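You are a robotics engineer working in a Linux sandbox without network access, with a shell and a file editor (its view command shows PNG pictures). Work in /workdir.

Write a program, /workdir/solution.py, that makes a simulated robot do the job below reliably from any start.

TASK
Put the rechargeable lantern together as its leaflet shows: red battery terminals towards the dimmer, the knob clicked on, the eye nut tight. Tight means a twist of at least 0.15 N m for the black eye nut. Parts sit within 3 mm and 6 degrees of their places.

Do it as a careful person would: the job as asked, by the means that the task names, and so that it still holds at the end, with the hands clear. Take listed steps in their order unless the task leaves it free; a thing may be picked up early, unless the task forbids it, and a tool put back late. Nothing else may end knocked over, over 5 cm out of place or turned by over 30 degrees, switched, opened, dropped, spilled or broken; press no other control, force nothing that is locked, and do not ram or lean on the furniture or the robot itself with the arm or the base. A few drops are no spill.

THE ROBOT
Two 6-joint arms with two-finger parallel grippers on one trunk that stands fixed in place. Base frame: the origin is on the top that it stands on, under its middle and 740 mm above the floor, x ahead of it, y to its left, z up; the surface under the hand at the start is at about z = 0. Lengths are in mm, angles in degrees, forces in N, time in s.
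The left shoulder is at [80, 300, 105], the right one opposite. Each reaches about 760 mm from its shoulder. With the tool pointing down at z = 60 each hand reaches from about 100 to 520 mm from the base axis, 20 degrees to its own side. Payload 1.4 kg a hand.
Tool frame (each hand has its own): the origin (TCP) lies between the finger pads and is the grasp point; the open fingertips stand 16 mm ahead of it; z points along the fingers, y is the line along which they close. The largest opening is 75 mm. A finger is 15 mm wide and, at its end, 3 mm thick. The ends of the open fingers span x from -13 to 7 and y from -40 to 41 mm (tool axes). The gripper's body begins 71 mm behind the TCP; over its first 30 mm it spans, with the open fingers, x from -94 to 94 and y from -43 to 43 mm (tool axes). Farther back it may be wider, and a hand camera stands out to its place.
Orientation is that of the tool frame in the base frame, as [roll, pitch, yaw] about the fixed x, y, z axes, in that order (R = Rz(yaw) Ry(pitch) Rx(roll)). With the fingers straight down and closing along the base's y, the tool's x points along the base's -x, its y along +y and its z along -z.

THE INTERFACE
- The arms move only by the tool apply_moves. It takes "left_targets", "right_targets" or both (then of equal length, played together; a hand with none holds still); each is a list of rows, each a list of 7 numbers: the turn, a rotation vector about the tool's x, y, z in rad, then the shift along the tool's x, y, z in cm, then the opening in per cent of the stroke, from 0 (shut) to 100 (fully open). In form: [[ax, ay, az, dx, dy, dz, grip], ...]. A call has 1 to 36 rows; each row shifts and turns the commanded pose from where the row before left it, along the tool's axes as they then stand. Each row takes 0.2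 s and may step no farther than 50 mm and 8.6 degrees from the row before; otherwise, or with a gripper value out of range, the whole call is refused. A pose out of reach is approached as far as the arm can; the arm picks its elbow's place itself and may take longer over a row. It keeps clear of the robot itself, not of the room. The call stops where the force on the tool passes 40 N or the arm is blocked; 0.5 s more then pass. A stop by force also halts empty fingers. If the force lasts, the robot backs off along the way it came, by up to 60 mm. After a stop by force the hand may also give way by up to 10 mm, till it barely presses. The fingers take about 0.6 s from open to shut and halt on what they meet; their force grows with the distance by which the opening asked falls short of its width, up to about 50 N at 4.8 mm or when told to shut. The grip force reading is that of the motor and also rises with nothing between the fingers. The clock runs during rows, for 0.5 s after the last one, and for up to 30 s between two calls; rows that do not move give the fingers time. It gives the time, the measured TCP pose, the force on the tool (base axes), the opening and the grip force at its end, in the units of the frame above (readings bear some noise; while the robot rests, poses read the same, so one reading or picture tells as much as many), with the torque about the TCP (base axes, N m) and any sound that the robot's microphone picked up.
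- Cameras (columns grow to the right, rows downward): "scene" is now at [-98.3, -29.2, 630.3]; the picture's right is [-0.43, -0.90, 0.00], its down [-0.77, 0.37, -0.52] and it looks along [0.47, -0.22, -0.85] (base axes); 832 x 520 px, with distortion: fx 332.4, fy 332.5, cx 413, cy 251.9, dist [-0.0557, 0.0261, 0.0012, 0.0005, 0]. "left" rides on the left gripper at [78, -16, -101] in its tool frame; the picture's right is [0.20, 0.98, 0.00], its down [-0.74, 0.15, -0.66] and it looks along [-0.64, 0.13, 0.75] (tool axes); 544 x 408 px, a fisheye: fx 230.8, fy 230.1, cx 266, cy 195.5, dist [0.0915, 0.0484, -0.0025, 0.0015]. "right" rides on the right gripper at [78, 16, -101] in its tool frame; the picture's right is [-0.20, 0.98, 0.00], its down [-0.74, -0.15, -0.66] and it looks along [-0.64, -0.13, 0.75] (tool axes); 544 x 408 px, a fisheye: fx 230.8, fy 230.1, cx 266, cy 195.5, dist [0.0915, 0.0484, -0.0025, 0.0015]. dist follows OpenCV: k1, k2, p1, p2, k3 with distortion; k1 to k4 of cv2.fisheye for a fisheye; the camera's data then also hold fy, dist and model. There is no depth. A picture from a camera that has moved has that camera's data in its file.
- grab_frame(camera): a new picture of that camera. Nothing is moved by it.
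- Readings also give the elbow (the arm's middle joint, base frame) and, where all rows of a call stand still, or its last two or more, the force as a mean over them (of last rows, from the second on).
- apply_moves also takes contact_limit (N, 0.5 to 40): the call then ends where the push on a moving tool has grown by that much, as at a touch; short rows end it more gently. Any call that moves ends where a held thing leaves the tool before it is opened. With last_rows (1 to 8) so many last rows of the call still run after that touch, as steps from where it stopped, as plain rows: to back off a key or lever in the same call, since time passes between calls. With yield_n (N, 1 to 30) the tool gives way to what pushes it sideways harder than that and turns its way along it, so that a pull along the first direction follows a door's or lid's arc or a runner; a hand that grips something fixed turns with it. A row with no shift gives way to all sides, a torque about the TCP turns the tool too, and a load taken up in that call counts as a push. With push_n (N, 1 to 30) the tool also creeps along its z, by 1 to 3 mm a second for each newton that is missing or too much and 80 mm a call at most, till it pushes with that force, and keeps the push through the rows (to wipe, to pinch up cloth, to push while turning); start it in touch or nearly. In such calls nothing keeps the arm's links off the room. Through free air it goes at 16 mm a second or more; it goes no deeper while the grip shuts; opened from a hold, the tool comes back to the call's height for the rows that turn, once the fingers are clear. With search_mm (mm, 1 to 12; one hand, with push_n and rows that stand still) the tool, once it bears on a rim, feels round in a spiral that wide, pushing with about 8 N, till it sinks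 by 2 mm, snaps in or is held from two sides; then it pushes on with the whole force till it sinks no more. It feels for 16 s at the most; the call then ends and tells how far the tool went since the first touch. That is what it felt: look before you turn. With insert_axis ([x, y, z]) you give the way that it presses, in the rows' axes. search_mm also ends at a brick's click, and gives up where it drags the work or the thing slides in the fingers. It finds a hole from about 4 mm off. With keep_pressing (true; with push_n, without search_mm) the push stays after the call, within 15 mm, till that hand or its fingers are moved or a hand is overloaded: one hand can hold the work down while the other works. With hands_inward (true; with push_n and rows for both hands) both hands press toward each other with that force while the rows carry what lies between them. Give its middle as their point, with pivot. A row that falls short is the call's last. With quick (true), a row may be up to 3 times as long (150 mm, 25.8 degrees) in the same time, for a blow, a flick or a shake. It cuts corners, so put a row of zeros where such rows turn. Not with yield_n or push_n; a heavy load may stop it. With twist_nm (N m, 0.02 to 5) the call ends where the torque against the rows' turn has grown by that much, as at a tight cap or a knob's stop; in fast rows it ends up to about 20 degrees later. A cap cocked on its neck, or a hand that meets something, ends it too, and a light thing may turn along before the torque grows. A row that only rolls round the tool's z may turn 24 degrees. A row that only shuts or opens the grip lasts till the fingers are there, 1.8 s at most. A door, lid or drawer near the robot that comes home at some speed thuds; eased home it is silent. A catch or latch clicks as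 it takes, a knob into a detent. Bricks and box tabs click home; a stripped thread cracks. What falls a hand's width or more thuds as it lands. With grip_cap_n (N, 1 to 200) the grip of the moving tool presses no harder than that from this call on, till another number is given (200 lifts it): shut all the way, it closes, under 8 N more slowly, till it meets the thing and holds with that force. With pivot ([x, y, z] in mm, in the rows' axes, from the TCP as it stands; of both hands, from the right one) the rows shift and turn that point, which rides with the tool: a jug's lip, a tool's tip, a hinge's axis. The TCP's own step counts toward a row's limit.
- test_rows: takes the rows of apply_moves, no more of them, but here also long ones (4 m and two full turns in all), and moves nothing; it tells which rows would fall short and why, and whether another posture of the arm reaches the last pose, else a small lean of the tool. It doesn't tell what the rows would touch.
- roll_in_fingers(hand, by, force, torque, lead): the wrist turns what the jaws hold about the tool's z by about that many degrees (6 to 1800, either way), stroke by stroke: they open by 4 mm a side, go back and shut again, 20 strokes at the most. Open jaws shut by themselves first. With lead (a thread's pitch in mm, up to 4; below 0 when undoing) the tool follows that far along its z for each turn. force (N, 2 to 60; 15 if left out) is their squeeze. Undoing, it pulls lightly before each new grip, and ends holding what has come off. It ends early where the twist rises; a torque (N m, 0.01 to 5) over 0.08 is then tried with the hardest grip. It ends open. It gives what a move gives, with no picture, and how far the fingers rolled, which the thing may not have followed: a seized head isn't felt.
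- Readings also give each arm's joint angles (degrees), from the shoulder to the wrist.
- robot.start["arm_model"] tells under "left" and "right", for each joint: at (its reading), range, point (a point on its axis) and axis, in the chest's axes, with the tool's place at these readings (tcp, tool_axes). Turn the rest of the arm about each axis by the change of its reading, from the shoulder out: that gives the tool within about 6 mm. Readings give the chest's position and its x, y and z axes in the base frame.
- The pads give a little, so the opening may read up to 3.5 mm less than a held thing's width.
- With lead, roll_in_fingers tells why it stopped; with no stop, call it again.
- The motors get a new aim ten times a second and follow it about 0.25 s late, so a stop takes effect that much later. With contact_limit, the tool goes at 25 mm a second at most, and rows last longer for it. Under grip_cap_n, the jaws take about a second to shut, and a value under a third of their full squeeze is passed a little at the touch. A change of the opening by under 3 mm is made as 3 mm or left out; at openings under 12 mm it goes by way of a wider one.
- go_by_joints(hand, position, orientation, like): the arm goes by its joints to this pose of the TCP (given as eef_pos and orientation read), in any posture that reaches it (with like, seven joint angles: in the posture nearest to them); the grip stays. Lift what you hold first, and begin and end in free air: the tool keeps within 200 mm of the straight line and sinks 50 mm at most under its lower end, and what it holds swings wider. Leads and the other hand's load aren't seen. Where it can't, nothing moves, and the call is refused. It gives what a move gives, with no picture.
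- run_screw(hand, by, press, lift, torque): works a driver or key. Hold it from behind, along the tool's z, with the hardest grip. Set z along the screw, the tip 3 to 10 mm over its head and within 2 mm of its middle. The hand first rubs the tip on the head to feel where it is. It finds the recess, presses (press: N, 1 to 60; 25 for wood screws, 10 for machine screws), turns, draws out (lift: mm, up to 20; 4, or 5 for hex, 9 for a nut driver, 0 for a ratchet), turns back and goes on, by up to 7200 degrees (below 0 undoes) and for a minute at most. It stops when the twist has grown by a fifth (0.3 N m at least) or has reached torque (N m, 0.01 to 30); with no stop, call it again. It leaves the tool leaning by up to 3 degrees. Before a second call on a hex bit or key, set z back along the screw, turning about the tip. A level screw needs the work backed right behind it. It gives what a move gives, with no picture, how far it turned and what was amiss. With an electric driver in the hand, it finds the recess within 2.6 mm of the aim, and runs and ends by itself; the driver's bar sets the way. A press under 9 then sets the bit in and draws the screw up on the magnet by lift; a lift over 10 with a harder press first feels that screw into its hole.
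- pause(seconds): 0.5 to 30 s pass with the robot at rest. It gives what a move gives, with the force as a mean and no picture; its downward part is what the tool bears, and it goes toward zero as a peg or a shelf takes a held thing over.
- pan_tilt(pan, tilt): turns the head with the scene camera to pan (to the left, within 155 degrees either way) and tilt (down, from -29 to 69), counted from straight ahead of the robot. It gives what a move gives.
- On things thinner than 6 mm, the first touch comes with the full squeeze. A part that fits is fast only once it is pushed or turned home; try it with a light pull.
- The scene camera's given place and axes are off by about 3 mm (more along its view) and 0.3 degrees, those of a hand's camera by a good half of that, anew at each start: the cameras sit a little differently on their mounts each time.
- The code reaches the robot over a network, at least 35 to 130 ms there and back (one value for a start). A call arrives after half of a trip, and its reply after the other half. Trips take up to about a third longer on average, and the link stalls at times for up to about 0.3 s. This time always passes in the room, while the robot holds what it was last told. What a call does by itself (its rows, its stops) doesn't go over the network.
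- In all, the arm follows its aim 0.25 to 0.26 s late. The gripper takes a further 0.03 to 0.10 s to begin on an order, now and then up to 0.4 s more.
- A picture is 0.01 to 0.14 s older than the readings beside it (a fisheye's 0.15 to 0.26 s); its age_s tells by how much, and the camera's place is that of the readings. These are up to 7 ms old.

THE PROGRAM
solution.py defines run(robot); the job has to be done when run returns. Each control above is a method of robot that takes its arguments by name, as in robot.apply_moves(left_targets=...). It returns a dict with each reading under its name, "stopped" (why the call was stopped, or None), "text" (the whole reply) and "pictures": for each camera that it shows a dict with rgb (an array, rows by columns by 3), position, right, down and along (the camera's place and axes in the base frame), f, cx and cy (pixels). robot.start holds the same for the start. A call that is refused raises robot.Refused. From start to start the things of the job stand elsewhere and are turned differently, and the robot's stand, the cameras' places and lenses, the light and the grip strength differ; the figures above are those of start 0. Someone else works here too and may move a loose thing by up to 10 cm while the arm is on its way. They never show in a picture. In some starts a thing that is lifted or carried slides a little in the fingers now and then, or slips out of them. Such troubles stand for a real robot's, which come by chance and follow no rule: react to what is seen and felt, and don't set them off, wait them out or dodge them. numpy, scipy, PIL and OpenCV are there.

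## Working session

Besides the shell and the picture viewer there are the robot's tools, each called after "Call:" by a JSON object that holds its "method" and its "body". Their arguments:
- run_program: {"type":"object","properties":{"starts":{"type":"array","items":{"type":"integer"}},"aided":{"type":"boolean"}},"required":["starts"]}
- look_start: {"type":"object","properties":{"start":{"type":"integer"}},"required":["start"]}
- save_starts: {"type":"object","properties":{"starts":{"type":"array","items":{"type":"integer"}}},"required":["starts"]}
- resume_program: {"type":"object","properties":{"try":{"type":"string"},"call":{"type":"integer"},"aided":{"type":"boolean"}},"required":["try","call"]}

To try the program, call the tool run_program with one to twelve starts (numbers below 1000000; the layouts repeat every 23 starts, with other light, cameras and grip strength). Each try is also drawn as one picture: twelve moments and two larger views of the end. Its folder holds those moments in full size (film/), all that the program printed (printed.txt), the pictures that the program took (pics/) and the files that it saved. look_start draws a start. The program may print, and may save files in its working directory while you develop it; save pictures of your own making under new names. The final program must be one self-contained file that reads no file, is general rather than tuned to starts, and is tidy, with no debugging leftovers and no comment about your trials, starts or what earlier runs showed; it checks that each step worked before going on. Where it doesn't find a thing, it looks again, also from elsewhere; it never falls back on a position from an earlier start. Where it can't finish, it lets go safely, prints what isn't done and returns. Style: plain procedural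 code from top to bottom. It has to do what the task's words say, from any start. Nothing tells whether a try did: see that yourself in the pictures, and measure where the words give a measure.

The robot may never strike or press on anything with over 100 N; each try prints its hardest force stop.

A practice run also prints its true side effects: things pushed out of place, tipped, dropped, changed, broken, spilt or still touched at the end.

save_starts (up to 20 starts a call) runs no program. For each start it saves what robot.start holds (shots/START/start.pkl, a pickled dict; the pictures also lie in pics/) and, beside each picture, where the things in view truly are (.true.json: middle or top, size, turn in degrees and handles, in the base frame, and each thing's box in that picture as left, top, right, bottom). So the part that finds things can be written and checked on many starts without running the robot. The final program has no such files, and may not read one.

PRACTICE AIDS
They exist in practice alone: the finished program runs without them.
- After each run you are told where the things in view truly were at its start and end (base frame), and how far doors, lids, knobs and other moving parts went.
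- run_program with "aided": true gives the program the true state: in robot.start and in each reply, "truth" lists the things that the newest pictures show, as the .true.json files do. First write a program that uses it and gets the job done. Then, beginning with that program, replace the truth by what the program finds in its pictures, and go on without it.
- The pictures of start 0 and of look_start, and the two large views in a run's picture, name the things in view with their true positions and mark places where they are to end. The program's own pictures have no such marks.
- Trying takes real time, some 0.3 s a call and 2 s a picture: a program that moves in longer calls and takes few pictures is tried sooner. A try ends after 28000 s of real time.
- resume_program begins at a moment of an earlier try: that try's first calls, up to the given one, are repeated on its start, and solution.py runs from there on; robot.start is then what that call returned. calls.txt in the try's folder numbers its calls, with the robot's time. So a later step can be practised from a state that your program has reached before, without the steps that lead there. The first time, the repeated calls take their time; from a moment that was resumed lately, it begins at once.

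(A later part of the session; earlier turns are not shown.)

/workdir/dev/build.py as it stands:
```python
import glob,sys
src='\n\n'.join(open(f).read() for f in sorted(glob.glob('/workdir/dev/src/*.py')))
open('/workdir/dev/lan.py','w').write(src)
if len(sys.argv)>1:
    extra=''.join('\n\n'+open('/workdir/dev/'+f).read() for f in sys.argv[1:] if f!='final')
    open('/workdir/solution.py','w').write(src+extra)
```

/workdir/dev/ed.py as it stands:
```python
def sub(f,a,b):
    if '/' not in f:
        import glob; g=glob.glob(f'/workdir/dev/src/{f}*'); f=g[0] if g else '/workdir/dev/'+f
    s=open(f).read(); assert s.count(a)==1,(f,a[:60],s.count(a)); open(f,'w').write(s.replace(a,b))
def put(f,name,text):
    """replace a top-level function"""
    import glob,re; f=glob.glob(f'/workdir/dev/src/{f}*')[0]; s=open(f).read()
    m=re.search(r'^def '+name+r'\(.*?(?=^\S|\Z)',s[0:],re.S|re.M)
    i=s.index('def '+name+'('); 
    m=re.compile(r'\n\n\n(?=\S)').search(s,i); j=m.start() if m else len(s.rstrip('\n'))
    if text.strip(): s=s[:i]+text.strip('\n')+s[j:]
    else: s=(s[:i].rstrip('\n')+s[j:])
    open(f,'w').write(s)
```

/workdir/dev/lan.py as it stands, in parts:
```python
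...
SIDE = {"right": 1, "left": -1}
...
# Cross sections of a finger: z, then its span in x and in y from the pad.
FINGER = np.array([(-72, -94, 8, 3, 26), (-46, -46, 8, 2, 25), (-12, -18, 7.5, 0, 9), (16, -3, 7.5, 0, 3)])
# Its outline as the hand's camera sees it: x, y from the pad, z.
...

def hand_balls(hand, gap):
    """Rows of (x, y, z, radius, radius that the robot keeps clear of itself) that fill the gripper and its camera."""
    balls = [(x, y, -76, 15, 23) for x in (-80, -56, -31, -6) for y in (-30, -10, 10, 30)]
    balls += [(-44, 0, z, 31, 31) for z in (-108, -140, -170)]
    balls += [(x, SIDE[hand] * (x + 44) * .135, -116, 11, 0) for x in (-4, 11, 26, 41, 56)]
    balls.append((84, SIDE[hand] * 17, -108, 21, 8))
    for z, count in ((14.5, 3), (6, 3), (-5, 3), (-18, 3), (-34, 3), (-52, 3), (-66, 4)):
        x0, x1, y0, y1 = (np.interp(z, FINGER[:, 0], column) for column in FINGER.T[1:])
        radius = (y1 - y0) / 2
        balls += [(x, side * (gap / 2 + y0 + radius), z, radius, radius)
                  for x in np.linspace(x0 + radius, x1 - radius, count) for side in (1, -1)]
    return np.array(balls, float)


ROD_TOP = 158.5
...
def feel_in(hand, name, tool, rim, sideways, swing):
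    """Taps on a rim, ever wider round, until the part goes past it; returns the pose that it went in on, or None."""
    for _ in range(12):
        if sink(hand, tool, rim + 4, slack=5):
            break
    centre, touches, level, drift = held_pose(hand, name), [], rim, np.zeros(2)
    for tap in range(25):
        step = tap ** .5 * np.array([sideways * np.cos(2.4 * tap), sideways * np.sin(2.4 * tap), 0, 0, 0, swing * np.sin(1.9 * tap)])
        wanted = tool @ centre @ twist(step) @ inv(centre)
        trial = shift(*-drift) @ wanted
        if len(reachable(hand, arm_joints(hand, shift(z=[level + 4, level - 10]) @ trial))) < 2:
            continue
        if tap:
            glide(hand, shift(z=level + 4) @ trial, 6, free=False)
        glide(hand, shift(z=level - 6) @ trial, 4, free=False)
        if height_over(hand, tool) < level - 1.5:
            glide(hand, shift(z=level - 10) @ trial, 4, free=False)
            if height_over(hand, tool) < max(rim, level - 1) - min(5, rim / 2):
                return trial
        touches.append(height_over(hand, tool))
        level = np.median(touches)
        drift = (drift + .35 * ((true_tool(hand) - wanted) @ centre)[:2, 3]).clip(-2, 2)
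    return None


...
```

```bash
cd /workdir/dev; cat > e.py <<'EOF'
from ed import *
sub('20','FINGER = np.array([(-72, -94, 8, 3, 26), (-46, -46, 8, 2, 25), (-12, -18, 7.5, 0, 9), (16, -3, 7.5, 0, 3)])',
 'FINGER = np.array([(-72, -95, 8, 3, 26), (-54, -95, 8, 2, 25), (-39, -59, 8, 1, 22), (-12, -28, 7.5, 0, 9), (16, -3, 7.5, 0, 3)])')
put('20','hand_balls','''def hand_balls(hand, gap):
    """Rows of (x, y, z, radius, radius that the robot keeps clear of itself) that fill the gripper and its camera."""
    balls = [(x, y, -76, 15, 23) for x in (-80, -56, -31, -6) for y in (-30, -10, 10, 30)]
    balls += [(x, y, -69, 6.5, 0) for x in (-90, 3) for y in range(-27, 28, 9)]
    balls += [(-44, 0, z, 31, 31) for z in (-108, -140, -170)]
    balls += [(x, SIDE[hand] * (x + 44) * .135, -119, 11, 0) for x in (-4, 11, 26, 41, 56)]
    balls.append((84, SIDE[hand] * 17, -108, 19, 8))
    for z, count in ((14.5, 3), (6, 3), (-5, 3), (-18, 3), (-34, 3), (-52, 4), (-64, 4)):
        x1, y0, y1 = (np.interp(z, FINGER[:, 0], column) for column in FINGER.T[2:])
        radius = (y1 - y0) / 2
        x0 = np.interp(z + radius / 2, *FINGER.T[:2])
        balls += [(x, side * (gap / 2 + y0 + radius), z, radius, radius)
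                  for x in np.linspace(x0 + radius, x1 - radius, count) for side in (1, -1)]
    return np.array(balls, float)''')
sub('85','''        level = np.median(touches)
''','''        level = np.median(touches)
        if tap > 3 and level > rim + 4.5:
            break
''')
EOF
python3 e.py; python3 build.py; cat t4.py; W=175 ./lg 27_143 205 244 | grep -v "refine(.*battery\|support"; python3 rel.py 27_143 211 232 left dimmer
```

```text
from util import *
import sys
def setup(s):
    fake_init(pickle.load(open(f'/workdir/shots/{s}/start.pkl','rb')))
    tr=layout(s); lf=([p for k,p in tr if k=='leaflet']+[shift(1500,0)@turn(Z,-90)])[0]
    for h in HANDS: arms[h]['calibrated']=h=='right'
    table=lf@shift(0,-300); room.update(table=table,half=np.array([1000,400. if lf[0,3]<1400 else 2000]),clutter=[])
    room['fixed']=[solid(*(table@shift(y=900))[:2,3],2000,heading(table),3000,500),solid(*(lf@shift(y=-31))[:2,3],142,heading(lf),218,70,rise=2),solid(*(lf@shift(y=70))[:2,3],270,heading(lf),215,32)]
    left=list(PARTS)
    for k,p in tr:
        n=next((n for n in left if KIND[n]==k),None)
        if n: assume_on_table(n,p,1,1); left.remove(n)
    return left
if __name__=='__main__':
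  for s in map(int,sys.argv[1:]):
    left=setup(s); t0=time.time()
    if 'base' in left: print(s,'no base'); continue
    b=located('base'); w=workability(b); p=plan_base()
    o=f"{s} miss{left} base {b[:2,3].round()} r {[int(norm(b[:2,3]-shoulder(h)[:2])) for h in HANDS]} w {w:.0f}"
    if p: o+=f" -> {p[0]} {p[2][:2,3]} turn {heading(inv(b)@p[2]):.0f} w {workability(p[2]):.0f}"; things['base']['pose']=p[2]
    o+=f' {time.time()-t0:.0f}s |'
    for n in list(PARTS)[1:]:
        if n in left: continue
        k=[]
        try:
            for _ in range(4):
                h,g,goal=plan_part(n,10+14*len(k)); arms[h]['calibrated']=True; ov_=max(overreach(h,p[:3,3]) for p in (located(n),located('base') if goal is None else goal)); k.append(h[0]+f'{np.degrees(np.arctan2(g[0][2,0],-g[0][2,2])):.0f}'+(f'({ov_:.0f})' if ov_>60 else ''))
                if goal is None: break
                things[n]['pose']=goal
            else: k.append('LOOP')
        except Trouble: k.append('FAIL')
        o+=f" {n[:3]}:"+'>'.join(k); assume(n,'base',SEAT[n],[1]*6)
    print(o,f'{time.time()-t0:.0f}s',flush=True)
[ 205] -> 180.0 
[ 205] line_up(left,dimmer,180.0)
[ 206] settle(left,<363.1,-62.6,62.7,-123>,2,[-10, 0, 42]) err [ 0.74 -0.02 0.64] [-0.09 -0.05 -0.13]
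[ 207] check_hold(left,dimmer) -> left q0.86 s5 d[-2. -0.45 0.82 -0.96 4.68 -1.37] held [-11.76 0.63 40.4 ] mid [360.96 -67.01 48.41] yaw -124 tilt 4.8 TRUE [363.0, -67.0, 50.
[ 207] refine(left,base) -> True q0.88 s4 <328.0,-46.4,-0.0,57>
[ 211] settle(left,<363.6,-61.3,59.5,-122>,0.8,[-10, 0, 42]) err [-1.78 -0.28 -0.37] [-0.12 0.04 -0.04]
[ 211] -> <363.6,-61.3,45.5,-122> 
[ 211] push_in(left,dimmer,<363.6,-61.3,45.5,-122>)
[ 211] feel_in(left,dimmer,<363.6,-61.3,45.5,-122>,10,0.5,1)
[ 222] -> <364.1,-59.1,45.5,-120> 
[ 227] press_home(left,13) z 44.4
[ 229] check_hold(left,dimmer) -> left q0.54 s4 d[-0.15 -0.36 0.54 -0.56 0.21 -0.38] held [-11.68 0.98 39.84] mid [362.23 -61.73 31.02] yaw -122 tilt 1.3 TRUE [365.0, -61.0, 3
[ 229] refine(left,base) -> True q0.92 s2 <328.0,-46.5,-0.0,57>
[ 229] -> <0.0,-38.0,4.0,180> 
[ 229] let_go(left)
[ 235] sits(left,dimmer) -> False q0.63 s40 d[ -0.82 2.04 3.79 -0.81 -14.45 3.73] [ 0. -38. 4.] tilt [ 0. -0.]
[ 235] -> False 
[ 235] search(left,dimmer)
[ 238] refine(left,base) -> True q0.85 s3 <328.6,-46.3,-0.0,58>
[ 241] refine(left,base) -> True q0.87 s4 <328.6,-46.5,-0.0,58>
[ 244] refine(left,base) -> True q0.85 s10 <328.2,-46.5,-0.0,58>
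[ 244] refine(left,dimmer,5) -> True q0.58 s0 <357.5,-69.0,10.5,-114>
[ 244] refine(left,dimmer,5) -> True q0.62 s3 <358.3,-68.8,9.8,-117>
[ 244] refine(left,dimmer,5) -> True q0.59 s3 <358.2,-68.7,9.5,-119>
[ 244] -> True on None fallen True mid [363.73 -61.21 34.86] lean 20 TRUE [365.0, -60.0, 35.0] -121.0 20
[ 244] TROUBLE in mount the dimmer does not sit right
[ 244] TROUBLE in place_part the dimmer does not sit right
[ 244] PRINT Trying again: the dimmer does not sit right.
[ 244] recover()
211 d [-2.1  0.9] foot 14.0 yaw -179 tilt 6 base [330, -45] 57 hand [ 2.4  0.5 57.8] F [ 1  0 -2]
212 d [-1.9 -1.4] foot 9.0 yaw -180 tilt 6 base [330, -45] 57 hand [ 4.6 -2.3 52.4] F [-1 -1  2]
213 d [-1.3  1.4] foot 10.0 yaw -179 tilt 5 base [330, -45] 57 hand [ 5.5  0.1 54. ] F [ 0 -3 -1]
214 d [-0.2 -0.3] foot 8.0 yaw -179 tilt 6 base [330, -45] 57 hand [ 5.8 -1.2 51.9] F [ 0 -4  0]
215 d [-0.2 -0.3] foot 17.0 yaw -180 tilt 6 base [330, -45] 57 hand [ 5.7 -1.4 60.7] F [ 1  4 -1]
216 d [-0.7  0.6] foot 7.0 yaw -180 tilt 6 base [330, -45] 57 hand [ 5.9 -0.6 50.8] F [ 1 -1  1]
217 d [-0.7  0.6] foot 6.0 yaw -180 tilt 9 base [330, -45] 57 hand [ 3.5 -0.  49.5] F [ 2 -4  5]
218 d [-1.9 -1.4] foot 16.0 yaw 179 tilt 9 base [330, -45] 57 hand [ 1.9 -1.7 59.2] F [ 1  5 -1]
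219 d [-1.9 -1.4] foot 10.0 yaw -180 tilt 8 base [330, -45] 57 hand [ 4.6 -2.8 52.9] F [ 1 -2  4]
220 d [ 1.2 -0.6] foot 12.0 yaw -178 tilt 8 base [330, -45] 57 hand [ 7.5 -1.8 56.5] F [ 1 -7  0]
221 d [ 2. -0.] foot 6.0 yaw -177 tilt 8 base [330, -45] 57 hand [ 8.2 -0.5 49.1] F [ 0 -2  1]
222 d [ 2. -0.] foot 6.0 yaw -177 tilt 8 base [330, -45] 57 hand [ 5.7  0.1 49.2] F [0 0 3]
223 d [ 1.2 -0.6] foot 5.0 yaw -177 tilt 10 base [330, -45] 57 hand [ 5.1  0.  48.8] F [ 1 -4  4]
224 d [ 2. -0.] foot 5.0 yaw -177 tilt 11 base [330, -45] 57 hand [ 7.2 -0.  47.4] F [ 1 -2  4]
225 d [ 5.6 -0.1] foot 0.0 yaw -178 tilt 20 base [330, -45] 57 hand [11.6  0.2 41.6] F [1 0 7]
226 d [ 5.6 -0.1] foot 0.0 yaw -178 tilt 20 base [330, -45] 57 hand [12.   0.4 40.5] F [ 0 -3 14]
227 d [ 5.6 -0.1] foot 0.0 yaw -178 tilt 20 base [330, -45] 57 hand [10.2 -0.1 43.6] F [ 0 -1  0]
228 d [ 5.6 -0.1] foot 0.0 yaw -178 tilt 20 base [330, -45] 57 hand [10.   0.  43.8] F [ 0  3 -1]
230 d [ 5.6 -0.1] foot 0.0 yaw -178 tilt 20 base [330, -45] 57 hand [10.1 -0.1 43.8] F [ 1  2 -2]
231 d [5.8 0.4] foot 0.0 yaw -179 tilt 20 base [330, -45] 58 hand [ 9.7 -0.9 45.1] F [ 0  3 -1]
232 d [5.8 0.4] foot 0.0 yaw -179 tilt 20 base [330, -45] 58 hand [ 9.8 -0.8 90.8] F [ 0  1 -1]
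```

```bash
cd /workdir/dev; W=200 ./lg 27_143 700 730 | grep -v "refine(.*battery\|support"; python3 rel.py 27_143 700 728 right nut | cut -c1-120; (python3 t4.py $(seq 0 11) > /tmp/a.txt &  python3 t4.py $(seq 12 22) > /tmp/b.txt; wait); cat /tmp/a.txt /tmp/b.txt | cut -c1-260
```

```text
[ 706] turn_nut(right,<2.8,13.1,19.5,81>,()) -> ((0.1,0.1,0.1,0.0,0.1,0.1),-0.1) [0.06 0.09 0.05 0.03 0.05 0.07 0.05 0.01] z 173.7 [([321.0, -45.0, 173.0], -24.0, 9)]
[ 706] -> <0.0,0.0,157.5,0> 
[ 706] let_go(right)
[ 708] !! heard: thud
[ 712] sits(right,nut) -> False q0.11 s3 d[ 1.51 -0.81 2.79 0.35 0.8 0.14] [ 0. 0. 157.5] tilt [ 0. -0.]
[ 712] -> False 
[ 712] search(right,nut)
[ 715] refine(right,base) -> True q0.88 s0 <328.1,-46.2,-0.0,56>
[ 724] refine(right,base) -> True q0.78 s3 <328.0,-45.5,-0.0,57>
[ 728] refine(right,base) -> True q0.90 s1 <328.0,-45.4,-0.0,57>
700 d [-8.2 -3.9] foot 3.5 yaw 7 tilt 8 base [330, -45] 58 hand [-16.4 -10.7  16.2] F [ 2 -2  9]
701 d [-8.4 -1.7] foot 3.5 yaw -8 tilt 8 base [330, -45] 58 hand [-17.7  -8.1  14.1] F [ 1 -2  8]
702 d [-9.4  0. ] foot 3.5 yaw -23 tilt 8 base [330, -45] 58 hand [-18.   -5.1  13. ] F [ 0 -1  9]
703 d [-8.8  2.8] foot 3.5 yaw -37 tilt 8 base [330, -45] 58 hand [-16.5  -2.3  12.9] F [-4  1  8]
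704 d [-7.6  4.7] foot 3.5 yaw -52 tilt 8 base [330, -45] 58 hand [-14.5  -0.1  13.8] F [-5  0  9]
705 d [-6.5  6.6] foot 3.5 yaw -67 tilt 8 base [330, -45] 58 hand [-12.6   2.1  14.8] F [-4  0  8]
706 d [-4.8  7.6] foot 3.5 yaw -82 tilt 9 base [330, -45] 58 hand [-11.3   3.1  16.6] F [-4  0  8]
707 d [-4.8  7.6] foot 3.5 yaw -82 tilt 9 base [330, -45] 58 hand [-10.8   1.5  18. ] F [-3  0 -2]
708 d [-25.3 119.8] foot -158.5 yaw 43 tilt 88 base [330, -45] 58 hand [-10.8   1.3  17.9] F [ 0  0 -1]
709 d [-23.6 120.8] foot -158.5 yaw 41 tilt 90 base [330, -45] 58 hand [-9.9  1.9 41.9] F [-3 -1 -3]
711 d [-23.6 120.8] foot -158.5 yaw 41 tilt 90 base [330, -45] 58 hand [-27.8   0.7  98.2] F [0 0 1]
714 d [-23.6 120.8] foot -158.5 yaw 41 tilt 90 base [330, -45] 58 hand [-24.8   0.5  92. ] F [-2  0 -2]
717 d [-23.6 120.8] foot -158.5 yaw 41 tilt 90 base [330, -45] 58 hand [-32.   39.9  72. ] F [3 1 3]
720 d [-23.6 120.8] foot -158.5 yaw 41 tilt 90 base [330, -45] 58 hand [-60.7  -6.   70.5] F [1 0 2]
723 d [-23.6 120.8] foot -158.5 yaw 41 tilt 90 base [330, -45] 58 hand [-65.2 -74.  -13.2] F [-1  3 -1]
726 d [-23.6 120.8] foot -158.5 yaw 41 tilt 90 base [330, -45] 58 hand [-73.1 -60.3  32.2] F [ 1 -2 -1]
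727 d [-23.6 120.8] foot -158.5 yaw 41 tilt 90 base [330, -45] 58 hand [-73.4 -61.8  31.6] F [ 1 -3  1]Traceback (most recent call last):
  File "/workdir/dev/t4.py", line 16, in <module>
    left=setup(s); t0=time.time()
  File "/workdir/dev/t4.py", line 4, in setup
    fake_init(pickle.load(open(f'/workdir/shots/{s}/start.pkl','rb')))
    ~~~~~~~~~^^^^^^^^^^^^^^^^^^^^^^^^^^^^^^^^^^^^^^^^^^^^^^^^^^^^^^^^^
  File "/workdir/dev/util.py", line 11, in fake_init
    arms[h]=dict(joints=arm_joints(h,read_tool(r,h)),gap=r[h+'_finger_gap'],errors=np.zeros(18),barred=[]);doubt(h,ARM_SPREAD)
                                                                                                                   ^^^^^^^^^^
NameError: name 'ARM_SPREAD' is not defined. Did you mean: 'CAMERA_SPREAD'?
Traceback (most recent call last):
  File "/workdir/dev/t4.py", line 16, in <module>
    left=setup(s); t0=time.time()
  File "/workdir/dev/t4.py", line 4, in setup
    fake_init(pickle.load(open(f'/workdir/shots/{s}/start.pkl','rb')))
    ~~~~~~~~~^^^^^^^^^^^^^^^^^^^^^^^^^^^^^^^^^^^^^^^^^^^^^^^^^^^^^^^^^
  File "/workdir/dev/util.py", line 11, in fake_init
    arms[h]=dict(joints=arm_joints(h,read_tool(r,h)),gap=r[h+'_finger_gap'],errors=np.zeros(18),barred=[]);doubt(h,ARM_SPREAD)
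                                                                                                                   ^^^^^^^^^^
NameError: name 'ARM_SPREAD' is not defined. Did you mean: 'CAMERA_SPREAD'?
```

```bash
cd /workdir/dev; sed -i 's/errors=np.zeros(18),barred=\[\]);doubt(h,ARM_SPREAD)/errors=np.zeros(21),barred=[]);doubt_offsets(h)/' util.py; SKIP='sight|look|park' W=220 ./lg 27_143 680 699 | grep -v "refine(.*battery\|support\|-> True $"; python3 rel.py 27_143 690 700 right nut | cut -c1-120; (python3 t4.py $(seq 0 11) > /tmp/a.txt &  python3 t4.py $(seq 12 22) > /tmp/b.txt; wait); cat /tmp/a.txt /tmp/b.txt | cut -c1-260
```

```text
[ 680] refine(right,nut,6) -> True q0.70 s3 <371.3,-416.3,-0.0,-0>
[ 681] set_gap(right,0){'grip_cap_n': 35} gap 26.8 force 34.2
[ 683] check_hold(right,nut) -> right q0.85 s10 d[-1.08 -4.27 -3.37 7.12 -1.54 -0.64] held [ 8.02 -0.31 21.66] mid [ 368.39 -421.95 65.05] yaw -1 tilt 7.5 TRUE [369.0, -414.0, 68.0] -112.0 0
[ 683] mount(right,nut)
[ 683] seat(right,nut)
[ 683] approach_seat(right,nut)
[ 686] travel(right,[20, 2, 93, 82, 38, -86]) miss [ 0.01 0.18 -0.34 0.18 0.77 0.17]
[ 687] check_hold(right,nut) -> right q0.83 s1 d[-0.16 -0.51 -0.05 0.39 -0.18 -0.01] held [ 7.73 -0.38 22.1 ] mid [280.28 -97.94 191.78] yaw -154 tilt 1.1 TRUE [282.0, -102.0, 195.0] 95.0 7
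[ 690] travel(right,[24, 14, 80, 76, 38, -78],25) miss [-0.12 -0.05 0.6 -0.02 -0.79 -0.37]
[ 690] -> 150.0 
[ 690] line_up(right,nut,150.0)
[ 692] settle(right,<332.0,-59.2,183.9,-72>,2,[8, 0, 22]) err [ 0.43 0.2 -1.76] [0.13 0.24 0.17]
[ 693] check_hold(right,nut) -> right q0.67 s0 d[-0.16 -0.43 0.02 -0.04 -0.07 -0.04] held [ 7.44 -0.45 22.44] mid [329.27 -45.79 177.55] yaw -154 tilt 0.2 TRUE [331.0, -51.0, 180.0] 95.0 8
[ 693] refine(right,base) -> True q0.76 s0 <328.2,-46.5,-0.0,56>
[ 694] settle(right,<332.0,-59.7,181.9,-72>,0.8,[8, 0, 22]) err [ 0.07 0.78 -0.09] [-0.03 0.06 0.05]
[ 694] -> <332.0,-59.7,171.9,-72> 
[ 695] glide(right,<332.0,-59.7,179.3,-72>,4){'free': False} err [ 0.06 -0.68 1.14] [ 0.2 0.01 -0.16]
[ 696] glide(right,<332.0,-59.7,176.8,-72>,4){'free': False} err [ 0.4 -0.46 1.07] [ 0.12 -0. -0.16]
[ 697] glide(right,<332.0,-59.7,174.9,-72>,4){'free': False} err [0.54 0.31 1.62] [ 0.12 -0.02 -0.24]
[ 697] sink(right,<332.0,-59.7,171.9,-72>,3,2.5) -> True h 4.6
[ 698] rub(right,2.5) z 173.6
690 d [-4.8 -1.8] foot 24.5 yaw 37 tilt 9 base [330, -45] 58 hand [-10.7 -11.2  44.6] F [-2  2 -2]
691 d [-4.  -4.9] foot 17.5 yaw 37 tilt 9 base [330, -45] 58 hand [ -9.5 -14.   37.4] F [ 1 -4  0]
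692 d [-4.6 -4. ] foot 10.5 yaw 37 tilt 8 base [330, -45] 58 hand [ -9.9 -13.2  30.7] F [1 0 1]
694 d [-4.6 -4. ] foot 10.5 yaw 37 tilt 8 base [330, -45] 58 hand [-10.7 -14.8  30.8] F [-2  3 -2]
695 d [-4.9 -5.4] foot 9.5 yaw 37 tilt 8 base [330, -45] 58 hand [-11.9 -15.5  29.7] F [ 3 -3  2]
696 d [-4.9 -5.4] foot 6.5 yaw 37 tilt 8 base [330, -45] 58 hand [-10.8 -14.   26.7] F [-1 -1  1]
697 d [-4.9 -5.4] foot 5.5 yaw 37 tilt 8 base [330, -45] 58 hand [-10.2 -13.7  25.3] F [0 0 1]
698 d [-4.9 -5.4] foot 3.5 yaw 37 tilt 8 base [330, -45] 58 hand [-11.  -14.9  23.1] F [-1  1  2]
699 d [-6.3 -5.1] foot 3.5 yaw 22 tilt 8 base [330, -45] 58 hand [-14.1 -13.4  18.9] F [ 1 -2  9]
700 d [-8.2 -3.9] foot 3.5 yaw 7 tilt 8 base [330, -45] 58 hand [-16.4 -10.7  16.2] F [ 2 -2  9]
0 miss[] base [ 373. -157.] r [344, 553] w 16 2s | fir:r-5>r10 sec:r35 dim:r-5>r-45 dec:r-55 kno:r5 ref:r20 col:r-20 glo:r-40(149)>r-25 hoo:r-20 nut:r-35 9s
1 miss[] base [ 329. -145.] r [310, 519] w 23 1s | fir:r15 sec:r15 dim:l-5>r-45 dec:r30 kno:r25 ref:r-50 col:r-35(156)>r-20 glo:r-25 hoo:r-25(113)>r-15 nut:r-30 7s
2 miss[] base [ 381. -195.] r [337, 589] w 20 2s | fir:r-0>r-50 sec:r-20>r10 dim:r-45 dec:l-5>r25 kno:r-5 ref:r20 col:r-20 glo:r-30(115)>r-25 hoo:r-50(241)>r-20 nut:r-35 10s
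3 miss[] base [ 390. -203.] r [343, 601] w 18 2s | fir:l-5>r-50 sec:r5 dim:r-5>r-45 dec:r25 kno:r10 ref:r-20(99)>r20 col:r-20 glo:r-25(61) hoo:r-20 nut:r-30 9s
4 miss[] base [379.   8.] r [443, 432] w 9 -> right [ 340. -460.] turn 44 w 20 12s | fir:l-25(96)>r-50 sec:r10 dim:l-5>r-45 dec:l-5>r30 kno:l-5>r-5 ref:r20 col:r-20 glo:r-25 hoo:r-15 nut:r-40(159)>r-30 21s
5 miss[] base [330. -45.] r [371, 438] w 14 12s | fir:l15 sec:r20 dim:l-5>r-5(70) dec:r-5>r25 kno:r-5(78) ref:r-30>r20 col:r-25 glo:r-30 hoo:r-20 nut:r-40 18s
6 miss[] base [ 327. -456.] r [309, 801] w 19 2s | fir:r15 sec:r10 dim:r-40 dec:r25 kno:r-5 ref:r20 col:r-20 glo:r-40(158)>r-25 hoo:r-15 nut:r-25(113)>r-30 6s
7 miss['knob'] base [428. -73.] r [432, 523] w 15 2s | fir:l-5>r-50 sec:l-5>l-50(147) dim:l-5>r-45 dec:l-5>r30 ref:l-5>r-50 col:r-30 glo:r-30 hoo:l-5>r-25 nut:r-45 10s
8 miss[] base [ 269. -378.] r [223, 709] w -inf -> right [  60. -560.] turn 45 w 23 12s | fir:r25>r10 sec:r-50 dim:r-45 dec:r20 kno:r10 ref:r20 col:r-25(93) glo:r-30(99)>r-25 hoo:r-15 nut:r-30 16s
9 miss[] base [ 404. -128.] r [384, 549] w -inf -> right [ 340. -460.] turn -2 w 23 12s | fir:r-5>r15 sec:r5 dim:l-5>r-45 dec:r25 kno:r25 ref:r-50 col:r-20(65) glo:r-35(138)>r-25 hoo:r-15 nut:r-30 19s
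10 miss[] base [ 189. -180.] r [176, 497] w -inf -> right [ 260. -160.] turn 3 w 20 13s | fir:l5>r10 sec:r5 dim:r-40 dec:l-5>r30 kno:l30>r-5 ref:r25 col:r-25 glo:r-30 hoo:r-15 nut:r-30 20s
11 miss[] base [ 381. -149.] r [354, 551] w 18 2s | fir:r-0>r15 sec:r5 dim:r-45 dec:r-55 kno:r25 ref:r-25(121)>r-50 col:r-25 glo:r-45(178)>r-25 hoo:r-50(239)>r-20 nut:r-35 11s
12 miss[] base [ 250. -228.] r [203, 561] w -inf -> right [ 300. -500.] turn 22 w 20 14s | fir:r-5>r-50 sec:r5 dim:r-45(62) dec:r25 kno:r-5 ref:r20(84) col:r-20 glo:r-25 hoo:r-15 nut:r-30 18s
13 miss[] base [ 308. -117.] r [308, 485] w 12 -> right [ 300. -360.] turn -0 w 22 12s | fir:r-10>r15 sec:r15>r-50 dim:r-45 dec:r30 kno:l-5>r-5 ref:r25 col:r-20 glo:r-25 hoo:r-30(134)>r-15 nut:r-30 19s
14 miss[] base [ 189. -111.] r [228, 430] w -inf -> right [ 300. -500.] turn 20 w 20 12s | fir:r15 sec:r10 dim:r-45 dec:r30 kno:l-5>r-5 ref:r20 col:r-30(119)>r-20 glo:r-25 hoo:r-15 nut:r-30(60) 16s
15 miss[] base [277.   8.] r [376, 363] w 14 13s | fir:r15 sec:l10 dim:r-45 dec:r30 kno:r-5 ref:r20 col:r-25 glo:r-30 hoo:r-20 nut:r-35 17s
16 miss[] base [364. -42.] r [398, 457] w 19 2s | fir:l-30(111)>r10 sec:r-5>r-50 dim:r-45 dec:l35 kno:l-5>r-5 ref:r20(82) col:r-25 glo:r-30 hoo:r-20 nut:r-40 12s
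17 miss[] base [ 422. -151.] r [391, 578] w 16 2s | fir:r-5>r10 sec:r-5>r15 dim:r-45 dec:r25 kno:r15 ref:r-50 col:r-25(100) glo:r-30 hoo:r-20(82) nut:r-40 7s
18 miss[] base [ 452. -258.] r [394, 681] w 12 10s | fir:r15 sec:r-20(86)>r35 dim:r10 dec:r-55 kno:r-10 ref:r20 col:r-25 glo:r-30 hoo:r-20 nut:r-25(111)>r-40 15s
19 miss[] base [231. -74.] r [283, 411] w 14 13s | fir:l-15>l-50 sec:l-15>r-50 dim:l-10>r-5 dec:l30 kno:l-10 ref:l30 col:l-25 glo:r-25 hoo:l-20 nut:l-45 20s
20 miss[] base [ 554. -247.] r [496, 737] w -0 -> right [ 320. -480.] turn -25 w 23 13s | fir:r-5>r15 sec:l-5>r-50 dim:r-5>r-45 dec:r25 kno:r25(90) ref:r-50(70) col:r-20 glo:r-25 hoo:r-30(147)>r-15 nut:r-30 21s
21 miss[] base [ 301. -168.] r [274, 526] w 14 14s | fir:r20 sec:l-5>r-50 dim:r-5 dec:r20 kno:l-5>r-5 ref:r20 col:r-20 glo:r-25 hoo:r-15 nut:r-20 21s
22 miss[] base [ 381. -125.] r [365, 532] w 20 2s | fir:r-5>r-50 sec:r10 dim:l-5>r-45 dec:r-5>r30 kno:r-5 ref:r-25(121)>r20 col:r-25(70) glo:r-25 hoo:r-20 nut:r-35 12s
```

```bash
cd /workdir/dev; ls; wc -l src/*; cat build.py; cat wrap.py
```

```text
bl.py
bl2.py
bt.py
build.py
c1.py
c2.py
c3.py
c4.py
cal.py
chk.py
cm.py
cm2.py
e.py
e1.py
e2.py
e3.py
e4.py
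e5.py
ed.py
el.py
el2.py
el3.py
exp.py
exp_collect.py
exp_drop.py
fg.py
fz.py
hv.py
jl.py
kin.py
lan.py
lg
lu.py
mont.py
mv.py
ov.py
pe.py
ph.py
pk.py
q1.py
rel.py
rod.py
sc.py
sc2.py
sc3.py
sm
src
src_022
src_024
src_025
src_026
t1.py
t2.py
t3.py
t4.py
t5.py
t6.py
t7.py
t8.py
tb.py
tr.py
util.py
v0.py
wb.py
wrap.py
x0.py
   135 src/10_geometry.py
   176 src/20_shapes.py
   216 src/30_pictures.py
   315 src/40_estimate.py
   115 src/50_room.py
   129 src/52_fallen.py
   175 src/55_survey.py
   330 src/60_plan.py
   201 src/70_motion.py
   145 src/80_look.py
   349 src/85_handle.py
   158 src/90_run.py
  2444 total
import glob,sys
src='\n\n'.join(open(f).read() for f in sorted(glob.glob('/workdir/dev/src/*.py')))
open('/workdir/dev/lan.py','w').write(src)
if len(sys.argv)>1:
    extra=''.join('\n\n'+open('/workdir/dev/'+f).read() for f in sys.argv[1:] if f!='final')
    open('/workdir/solution.py','w').write(src+extra)
# ======== development only
import gzip as _gz, pickle as _pk, time as _tm, traceback as _tb, copy as _cp, os as _os, glob as _gl
np.set_printoptions(precision=2, suppress=True, linewidth=170)
_G = globals(); _D = {'n': 0, 'depth': 0, 't0': _tm.time()}; _CALLS = []; _SNAPS = []
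_LOG = open('log.txt', 'w')
_print = print
def print(*a): _say('PRINT', *a)
def _say(*a):
    _LOG.write(f"[{_D['n']:4d}] " + ' ' * _D['depth'] + ' '.join(str(x) for x in a) + '\n'); _LOG.flush()
_STATE = ('arms', 'things', 'room', 'table_shades', 'mistakes', 'covariance', 'relays', 'redone', 'fallen')
def _state():
    seen = room.pop('seen', None); s = _cp.deepcopy({k: _G[k] for k in _STATE})
    if seen is not None: room['seen'] = s['room']['seen'] = seen
    return s
def _restore(s):
    for k in s:
        if isinstance(_G[k], (dict, set)): _G[k].clear(); _G[k].update(s[k])
        else: _G[k][:] = s[k]
class _Proxy:
    def __init__(s, r): s._r = r; s.start = r.start; s.Refused = r.Refused
    def __getattr__(s, k):
        def f(**kw):
            if _D['n'] > _D.get('max', 1500) or _tm.time() - _D['t0'] > _D.get('tmax', 7000): raise RuntimeError('dev limit')
            pre = _state() if k == 'grab_frame' else None
            r = getattr(s._r, k)(**kw); _D['n'] += 1
            c = {a: b for a, b in r.items() if a != 'pictures'}
            if pre: c['pic'] = {a: b for a, b in r['pictures'][kw['camera']].items() if a != 'rgb'}; c['state'] = pre
            _CALLS.append((_D['n'], k, kw, c))
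            if r.get('truth'): _D['truth'] = r['truth']
            for l in r.get('text', '').split('\n'):
                if ':' not in l[:45] or 'sound' in l or 'heard' in l or ('stop' in l and 'so far' not in l) or 'reach' in l:
                    if 'joints allow' in l or 'every row is in reach' in l: continue
                    if k != 'grab_frame' and l.strip(): _say('!!', l[:230])
            return r
        return f
def _short(x):
    if isinstance(x, dict) and 'rgb' in x: return x['camera']
    if isinstance(x, dict) and 'quality' in x: return f"q{x['quality']:.2f} s{x['surprise']:.0f}"
    if isinstance(x, np.ndarray) and x.shape == (4, 4): return f"<{x[0,3]:.1f},{x[1,3]:.1f},{x[2,3]:.1f},{heading(x):.0f}>"
    if isinstance(x, np.ndarray): return str(x.round().astype(int).tolist()) if x.size < 8 else '..'
    if isinstance(x, (list, tuple)): return '(' + ','.join(_short(y) for y in x[:6]) + ')'
    if isinstance(x, (float, np.floating)): return f'{x:.1f}'
    return str(x)[:60]
def _trace(name, enter=True, after=None):
    f = _G[name]
    def g(*a, **k):
        head = name + _short(a) + (str(k) if k else '')
        if enter: _say(head, f"t={_tm.process_time():.0f}"); _D['depth'] += 1
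        try: r = f(*a, **k)
        except Trouble as e: _say('TROUBLE in', name, e); raise
        finally: _D['depth'] -= enter
        extra = after(r, *a, **k) if after else ''
        if extra is not None and (not enter or r is not None or extra): _say(*([] if enter else [head]), '->', _short(r), extra)
        return r
    _G[name] = g
def _sd(n): return np.sqrt(np.diag(covariance)[SLOTS[n]])
def _thing(r, v, n, *a, **k): return f"{_D.pop('fit', '')} {untwist(things[n]['pose'])[:3] if things[n]['on'] else _short(things[n]['pose'])}" + (f" tilt {np.degrees(things[n]['pose'][:2, 2])}" if things[n]['on'] == 'base' else '')
def _fit(r, v, n, *a):
    if len(_D.get('fit', '')) > 100: return
    _D['fit'] = _D.get('fit', '') + ' ' + _short(r) + (f" d{r['change'][SLOTS[n]]}" if r and things[n]['on'] else '')
def _match(r, v, *a):
    if v['camera'] != 'scene': _D['fit'] = f'm{r[0]:.2f}'
def _err(r, h, T, *a, **k): return f'err {(true_tool(h) - T)[:3, 3]} {untwist(inv(T) @ true_tool(h))[3:]}'
for _n in ('survey', 'park', 'pick', 'approach_seat', 'feel_in', 'seat', 'mount', 'push_in', 'line_up', 'let_go', 'put_down', 'look', 'press_knob', 'tighten', 'recover', 'locate', 'plan_base', 'back_off', 'place_part', 'place_base'):
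    if _n in _G: _trace(_n)
_trace('examine', True, lambda r, h, n: f"errors {arms[h]['errors'][:6]} {arms[h]['errors'][12:].round(1)}")
def _tilt(T): return f"{np.degrees(np.arctan2(T[2, 0], -T[2, 2])):.0f}/{np.degrees(np.arcsin(T[2, 1].clip(-1, 1))):.0f}"
def _lean(T): return f"{np.degrees(np.arccos(T[2, 2].clip(-1, 1))):.0f}"
_trace('plan_part', True, lambda r, *a: f"tilt {_tilt(r[1][0])}")
_trace('plan_righting', True, lambda r, n: f"tilt {_tilt(located(n) @ r[1][0])} > {_tilt(r[2] @ r[1][0])} lean {_lean(located(n))} > {_lean(r[2])}")
_trace('plan_rest', True, lambda r, h, n: f"lean {_lean(r)}")
_trace('support', False, lambda r, h, v, n, g: [f"{r:.2f} lean {_lean(located(n))} {_D.pop('fit', '')}"[:60], None][int(r < .45)])
def _tr(n):
    t = [t for t in _D.get('truth', []) if _KN[KIND[n]] in t['name']]
    t = min(t, key=lambda t: norm(np.array(t['centre']) - located(n)[:3, 3]), default=None)
    return f" TRUE {t['centre']} {t['yaw']} {t['tilt']}" if t else ''
_trace('search', True, lambda r, h, n: f"on {things[n]['on']} fallen {n in fallen} mid {moved(located(n), np.array([[0, 0, HEIGHT[n] / 2]]))[0]} lean {_lean(located(n))}" + _tr(n))
for _n in ('sight', 'refine', 'sits'): _trace(_n, False, _thing)
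for _n in ('rub', 'press_home'): _trace(_n, False, lambda r, h, *a: f'z {true_tool(h)[2, 3]:.1f}')
def _held(r, h, n, *a):
    _D.pop('fit', None); t = [t for t in _D.get('truth', []) if _KN[KIND[n]] in t['name']]
    t = min(t, key=lambda t: norm(np.array(t['centre']) - located(n)[:3, 3]), default=None)
    return f"{_D.pop('acc', 'NOFIT')} held {untwist(held_pose(h, n))[:3]} mid {moved(located(n), np.array([[0, 0, HEIGHT[n] / 2]]))[0]} yaw {heading(located(n)):.0f} tilt {np.degrees(np.arccos(located(n)[2, 2])):.1f}" + (f" TRUE {t['centre']} {t['yaw']} {t['tilt']}" if t else '')
_KN = dict(base='base', battery='battery', dimmer='switch', deck='deck', knob='knob', reflector='reflector', column='column', globe='globe', hood='hood', nut='eye nut')
def _acc(r, v, res):
    n = [n for n in things if things[n]['on'] in HANDS]
    _D['acc'] = _short(res) + (f" d{res['change'][SLOTS[n[0]]]}" if n else '')
_trace('accept', False, _acc); _trace('check_hold', False, _held)
_trace('fit', False, _fit); _trace('match', False, _match)
_trace('glide', False, lambda r, h, T, *a, **k: _err(r, h, T) if k.get('free') is False and not a[:1] == () else None)
_trace('settle', False, _err); _trace('sink', False, lambda r, h, T, *a, **k: f'h {height_over(h, T):.1f}')
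_trace('travel', False, lambda r, h, q, *a: f'miss {true_joints(h) - q}')
_trace('set_gap', False, lambda r, h, g, **k: f"gap {arms[h]['gap']} force {link['reply'][h + '_grasp_force']}")
_trace('turn_nut', False, lambda r, h, *a: f'{np.array(r[0])} z {true_tool(h)[2, 3]:.1f} ' + str([(t['centre'], t['yaw'], t['tilt']) for t in _D.get('truth', []) if 'eye nut' in t['name']]))
_persist = persist
def persist(step, *a):
    name = a[0] if a else 'base'
    _SNAPS.append((_D['n'], name, _state())); _persist(step, *a)
    _say('TRUTH', [(t['name'][-9:], t['centre'], t['yaw'], t['tilt'], t['foot_top_z']) for t in _D.get('truth', []) if _KN[KIND[name]] in t['name'] or 'base' in t['name']])
_run = run
def _main(robot): _run(robot)
def run(robot):
    try: _main(_Proxy(robot))
    except Exception as e: _say(_tb.format_exc()); _print('EXC', repr(e))
    _f = _gz.open('dev.pkl.gz', 'wb', 1)
    _pk.dump(dict(calls=_CALLS, snaps=_SNAPS, end=_state(), start={k: v for k, v in robot.start.items() if k != 'pictures'}), _f); _f.close()
    _print('placed', len(parts_on('base')), 'cpu', round(_tm.process_time()), 'real', round(_tm.time() - _D['t0']))
def _resume(robot, run, n):
    d = _pk.load(_gz.open(f'/workdir/runs/{run}/dev.pkl.gz', 'rb'))
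    s = [s[2] for s in d['snaps'] if s[0] == n] or [c[3]['state'] for c in d['calls'] if c[0] == n and 'state' in c[3]]
    _restore(s[0]); link.update(robot=robot, reply=robot.start); _D['n'] = n
```

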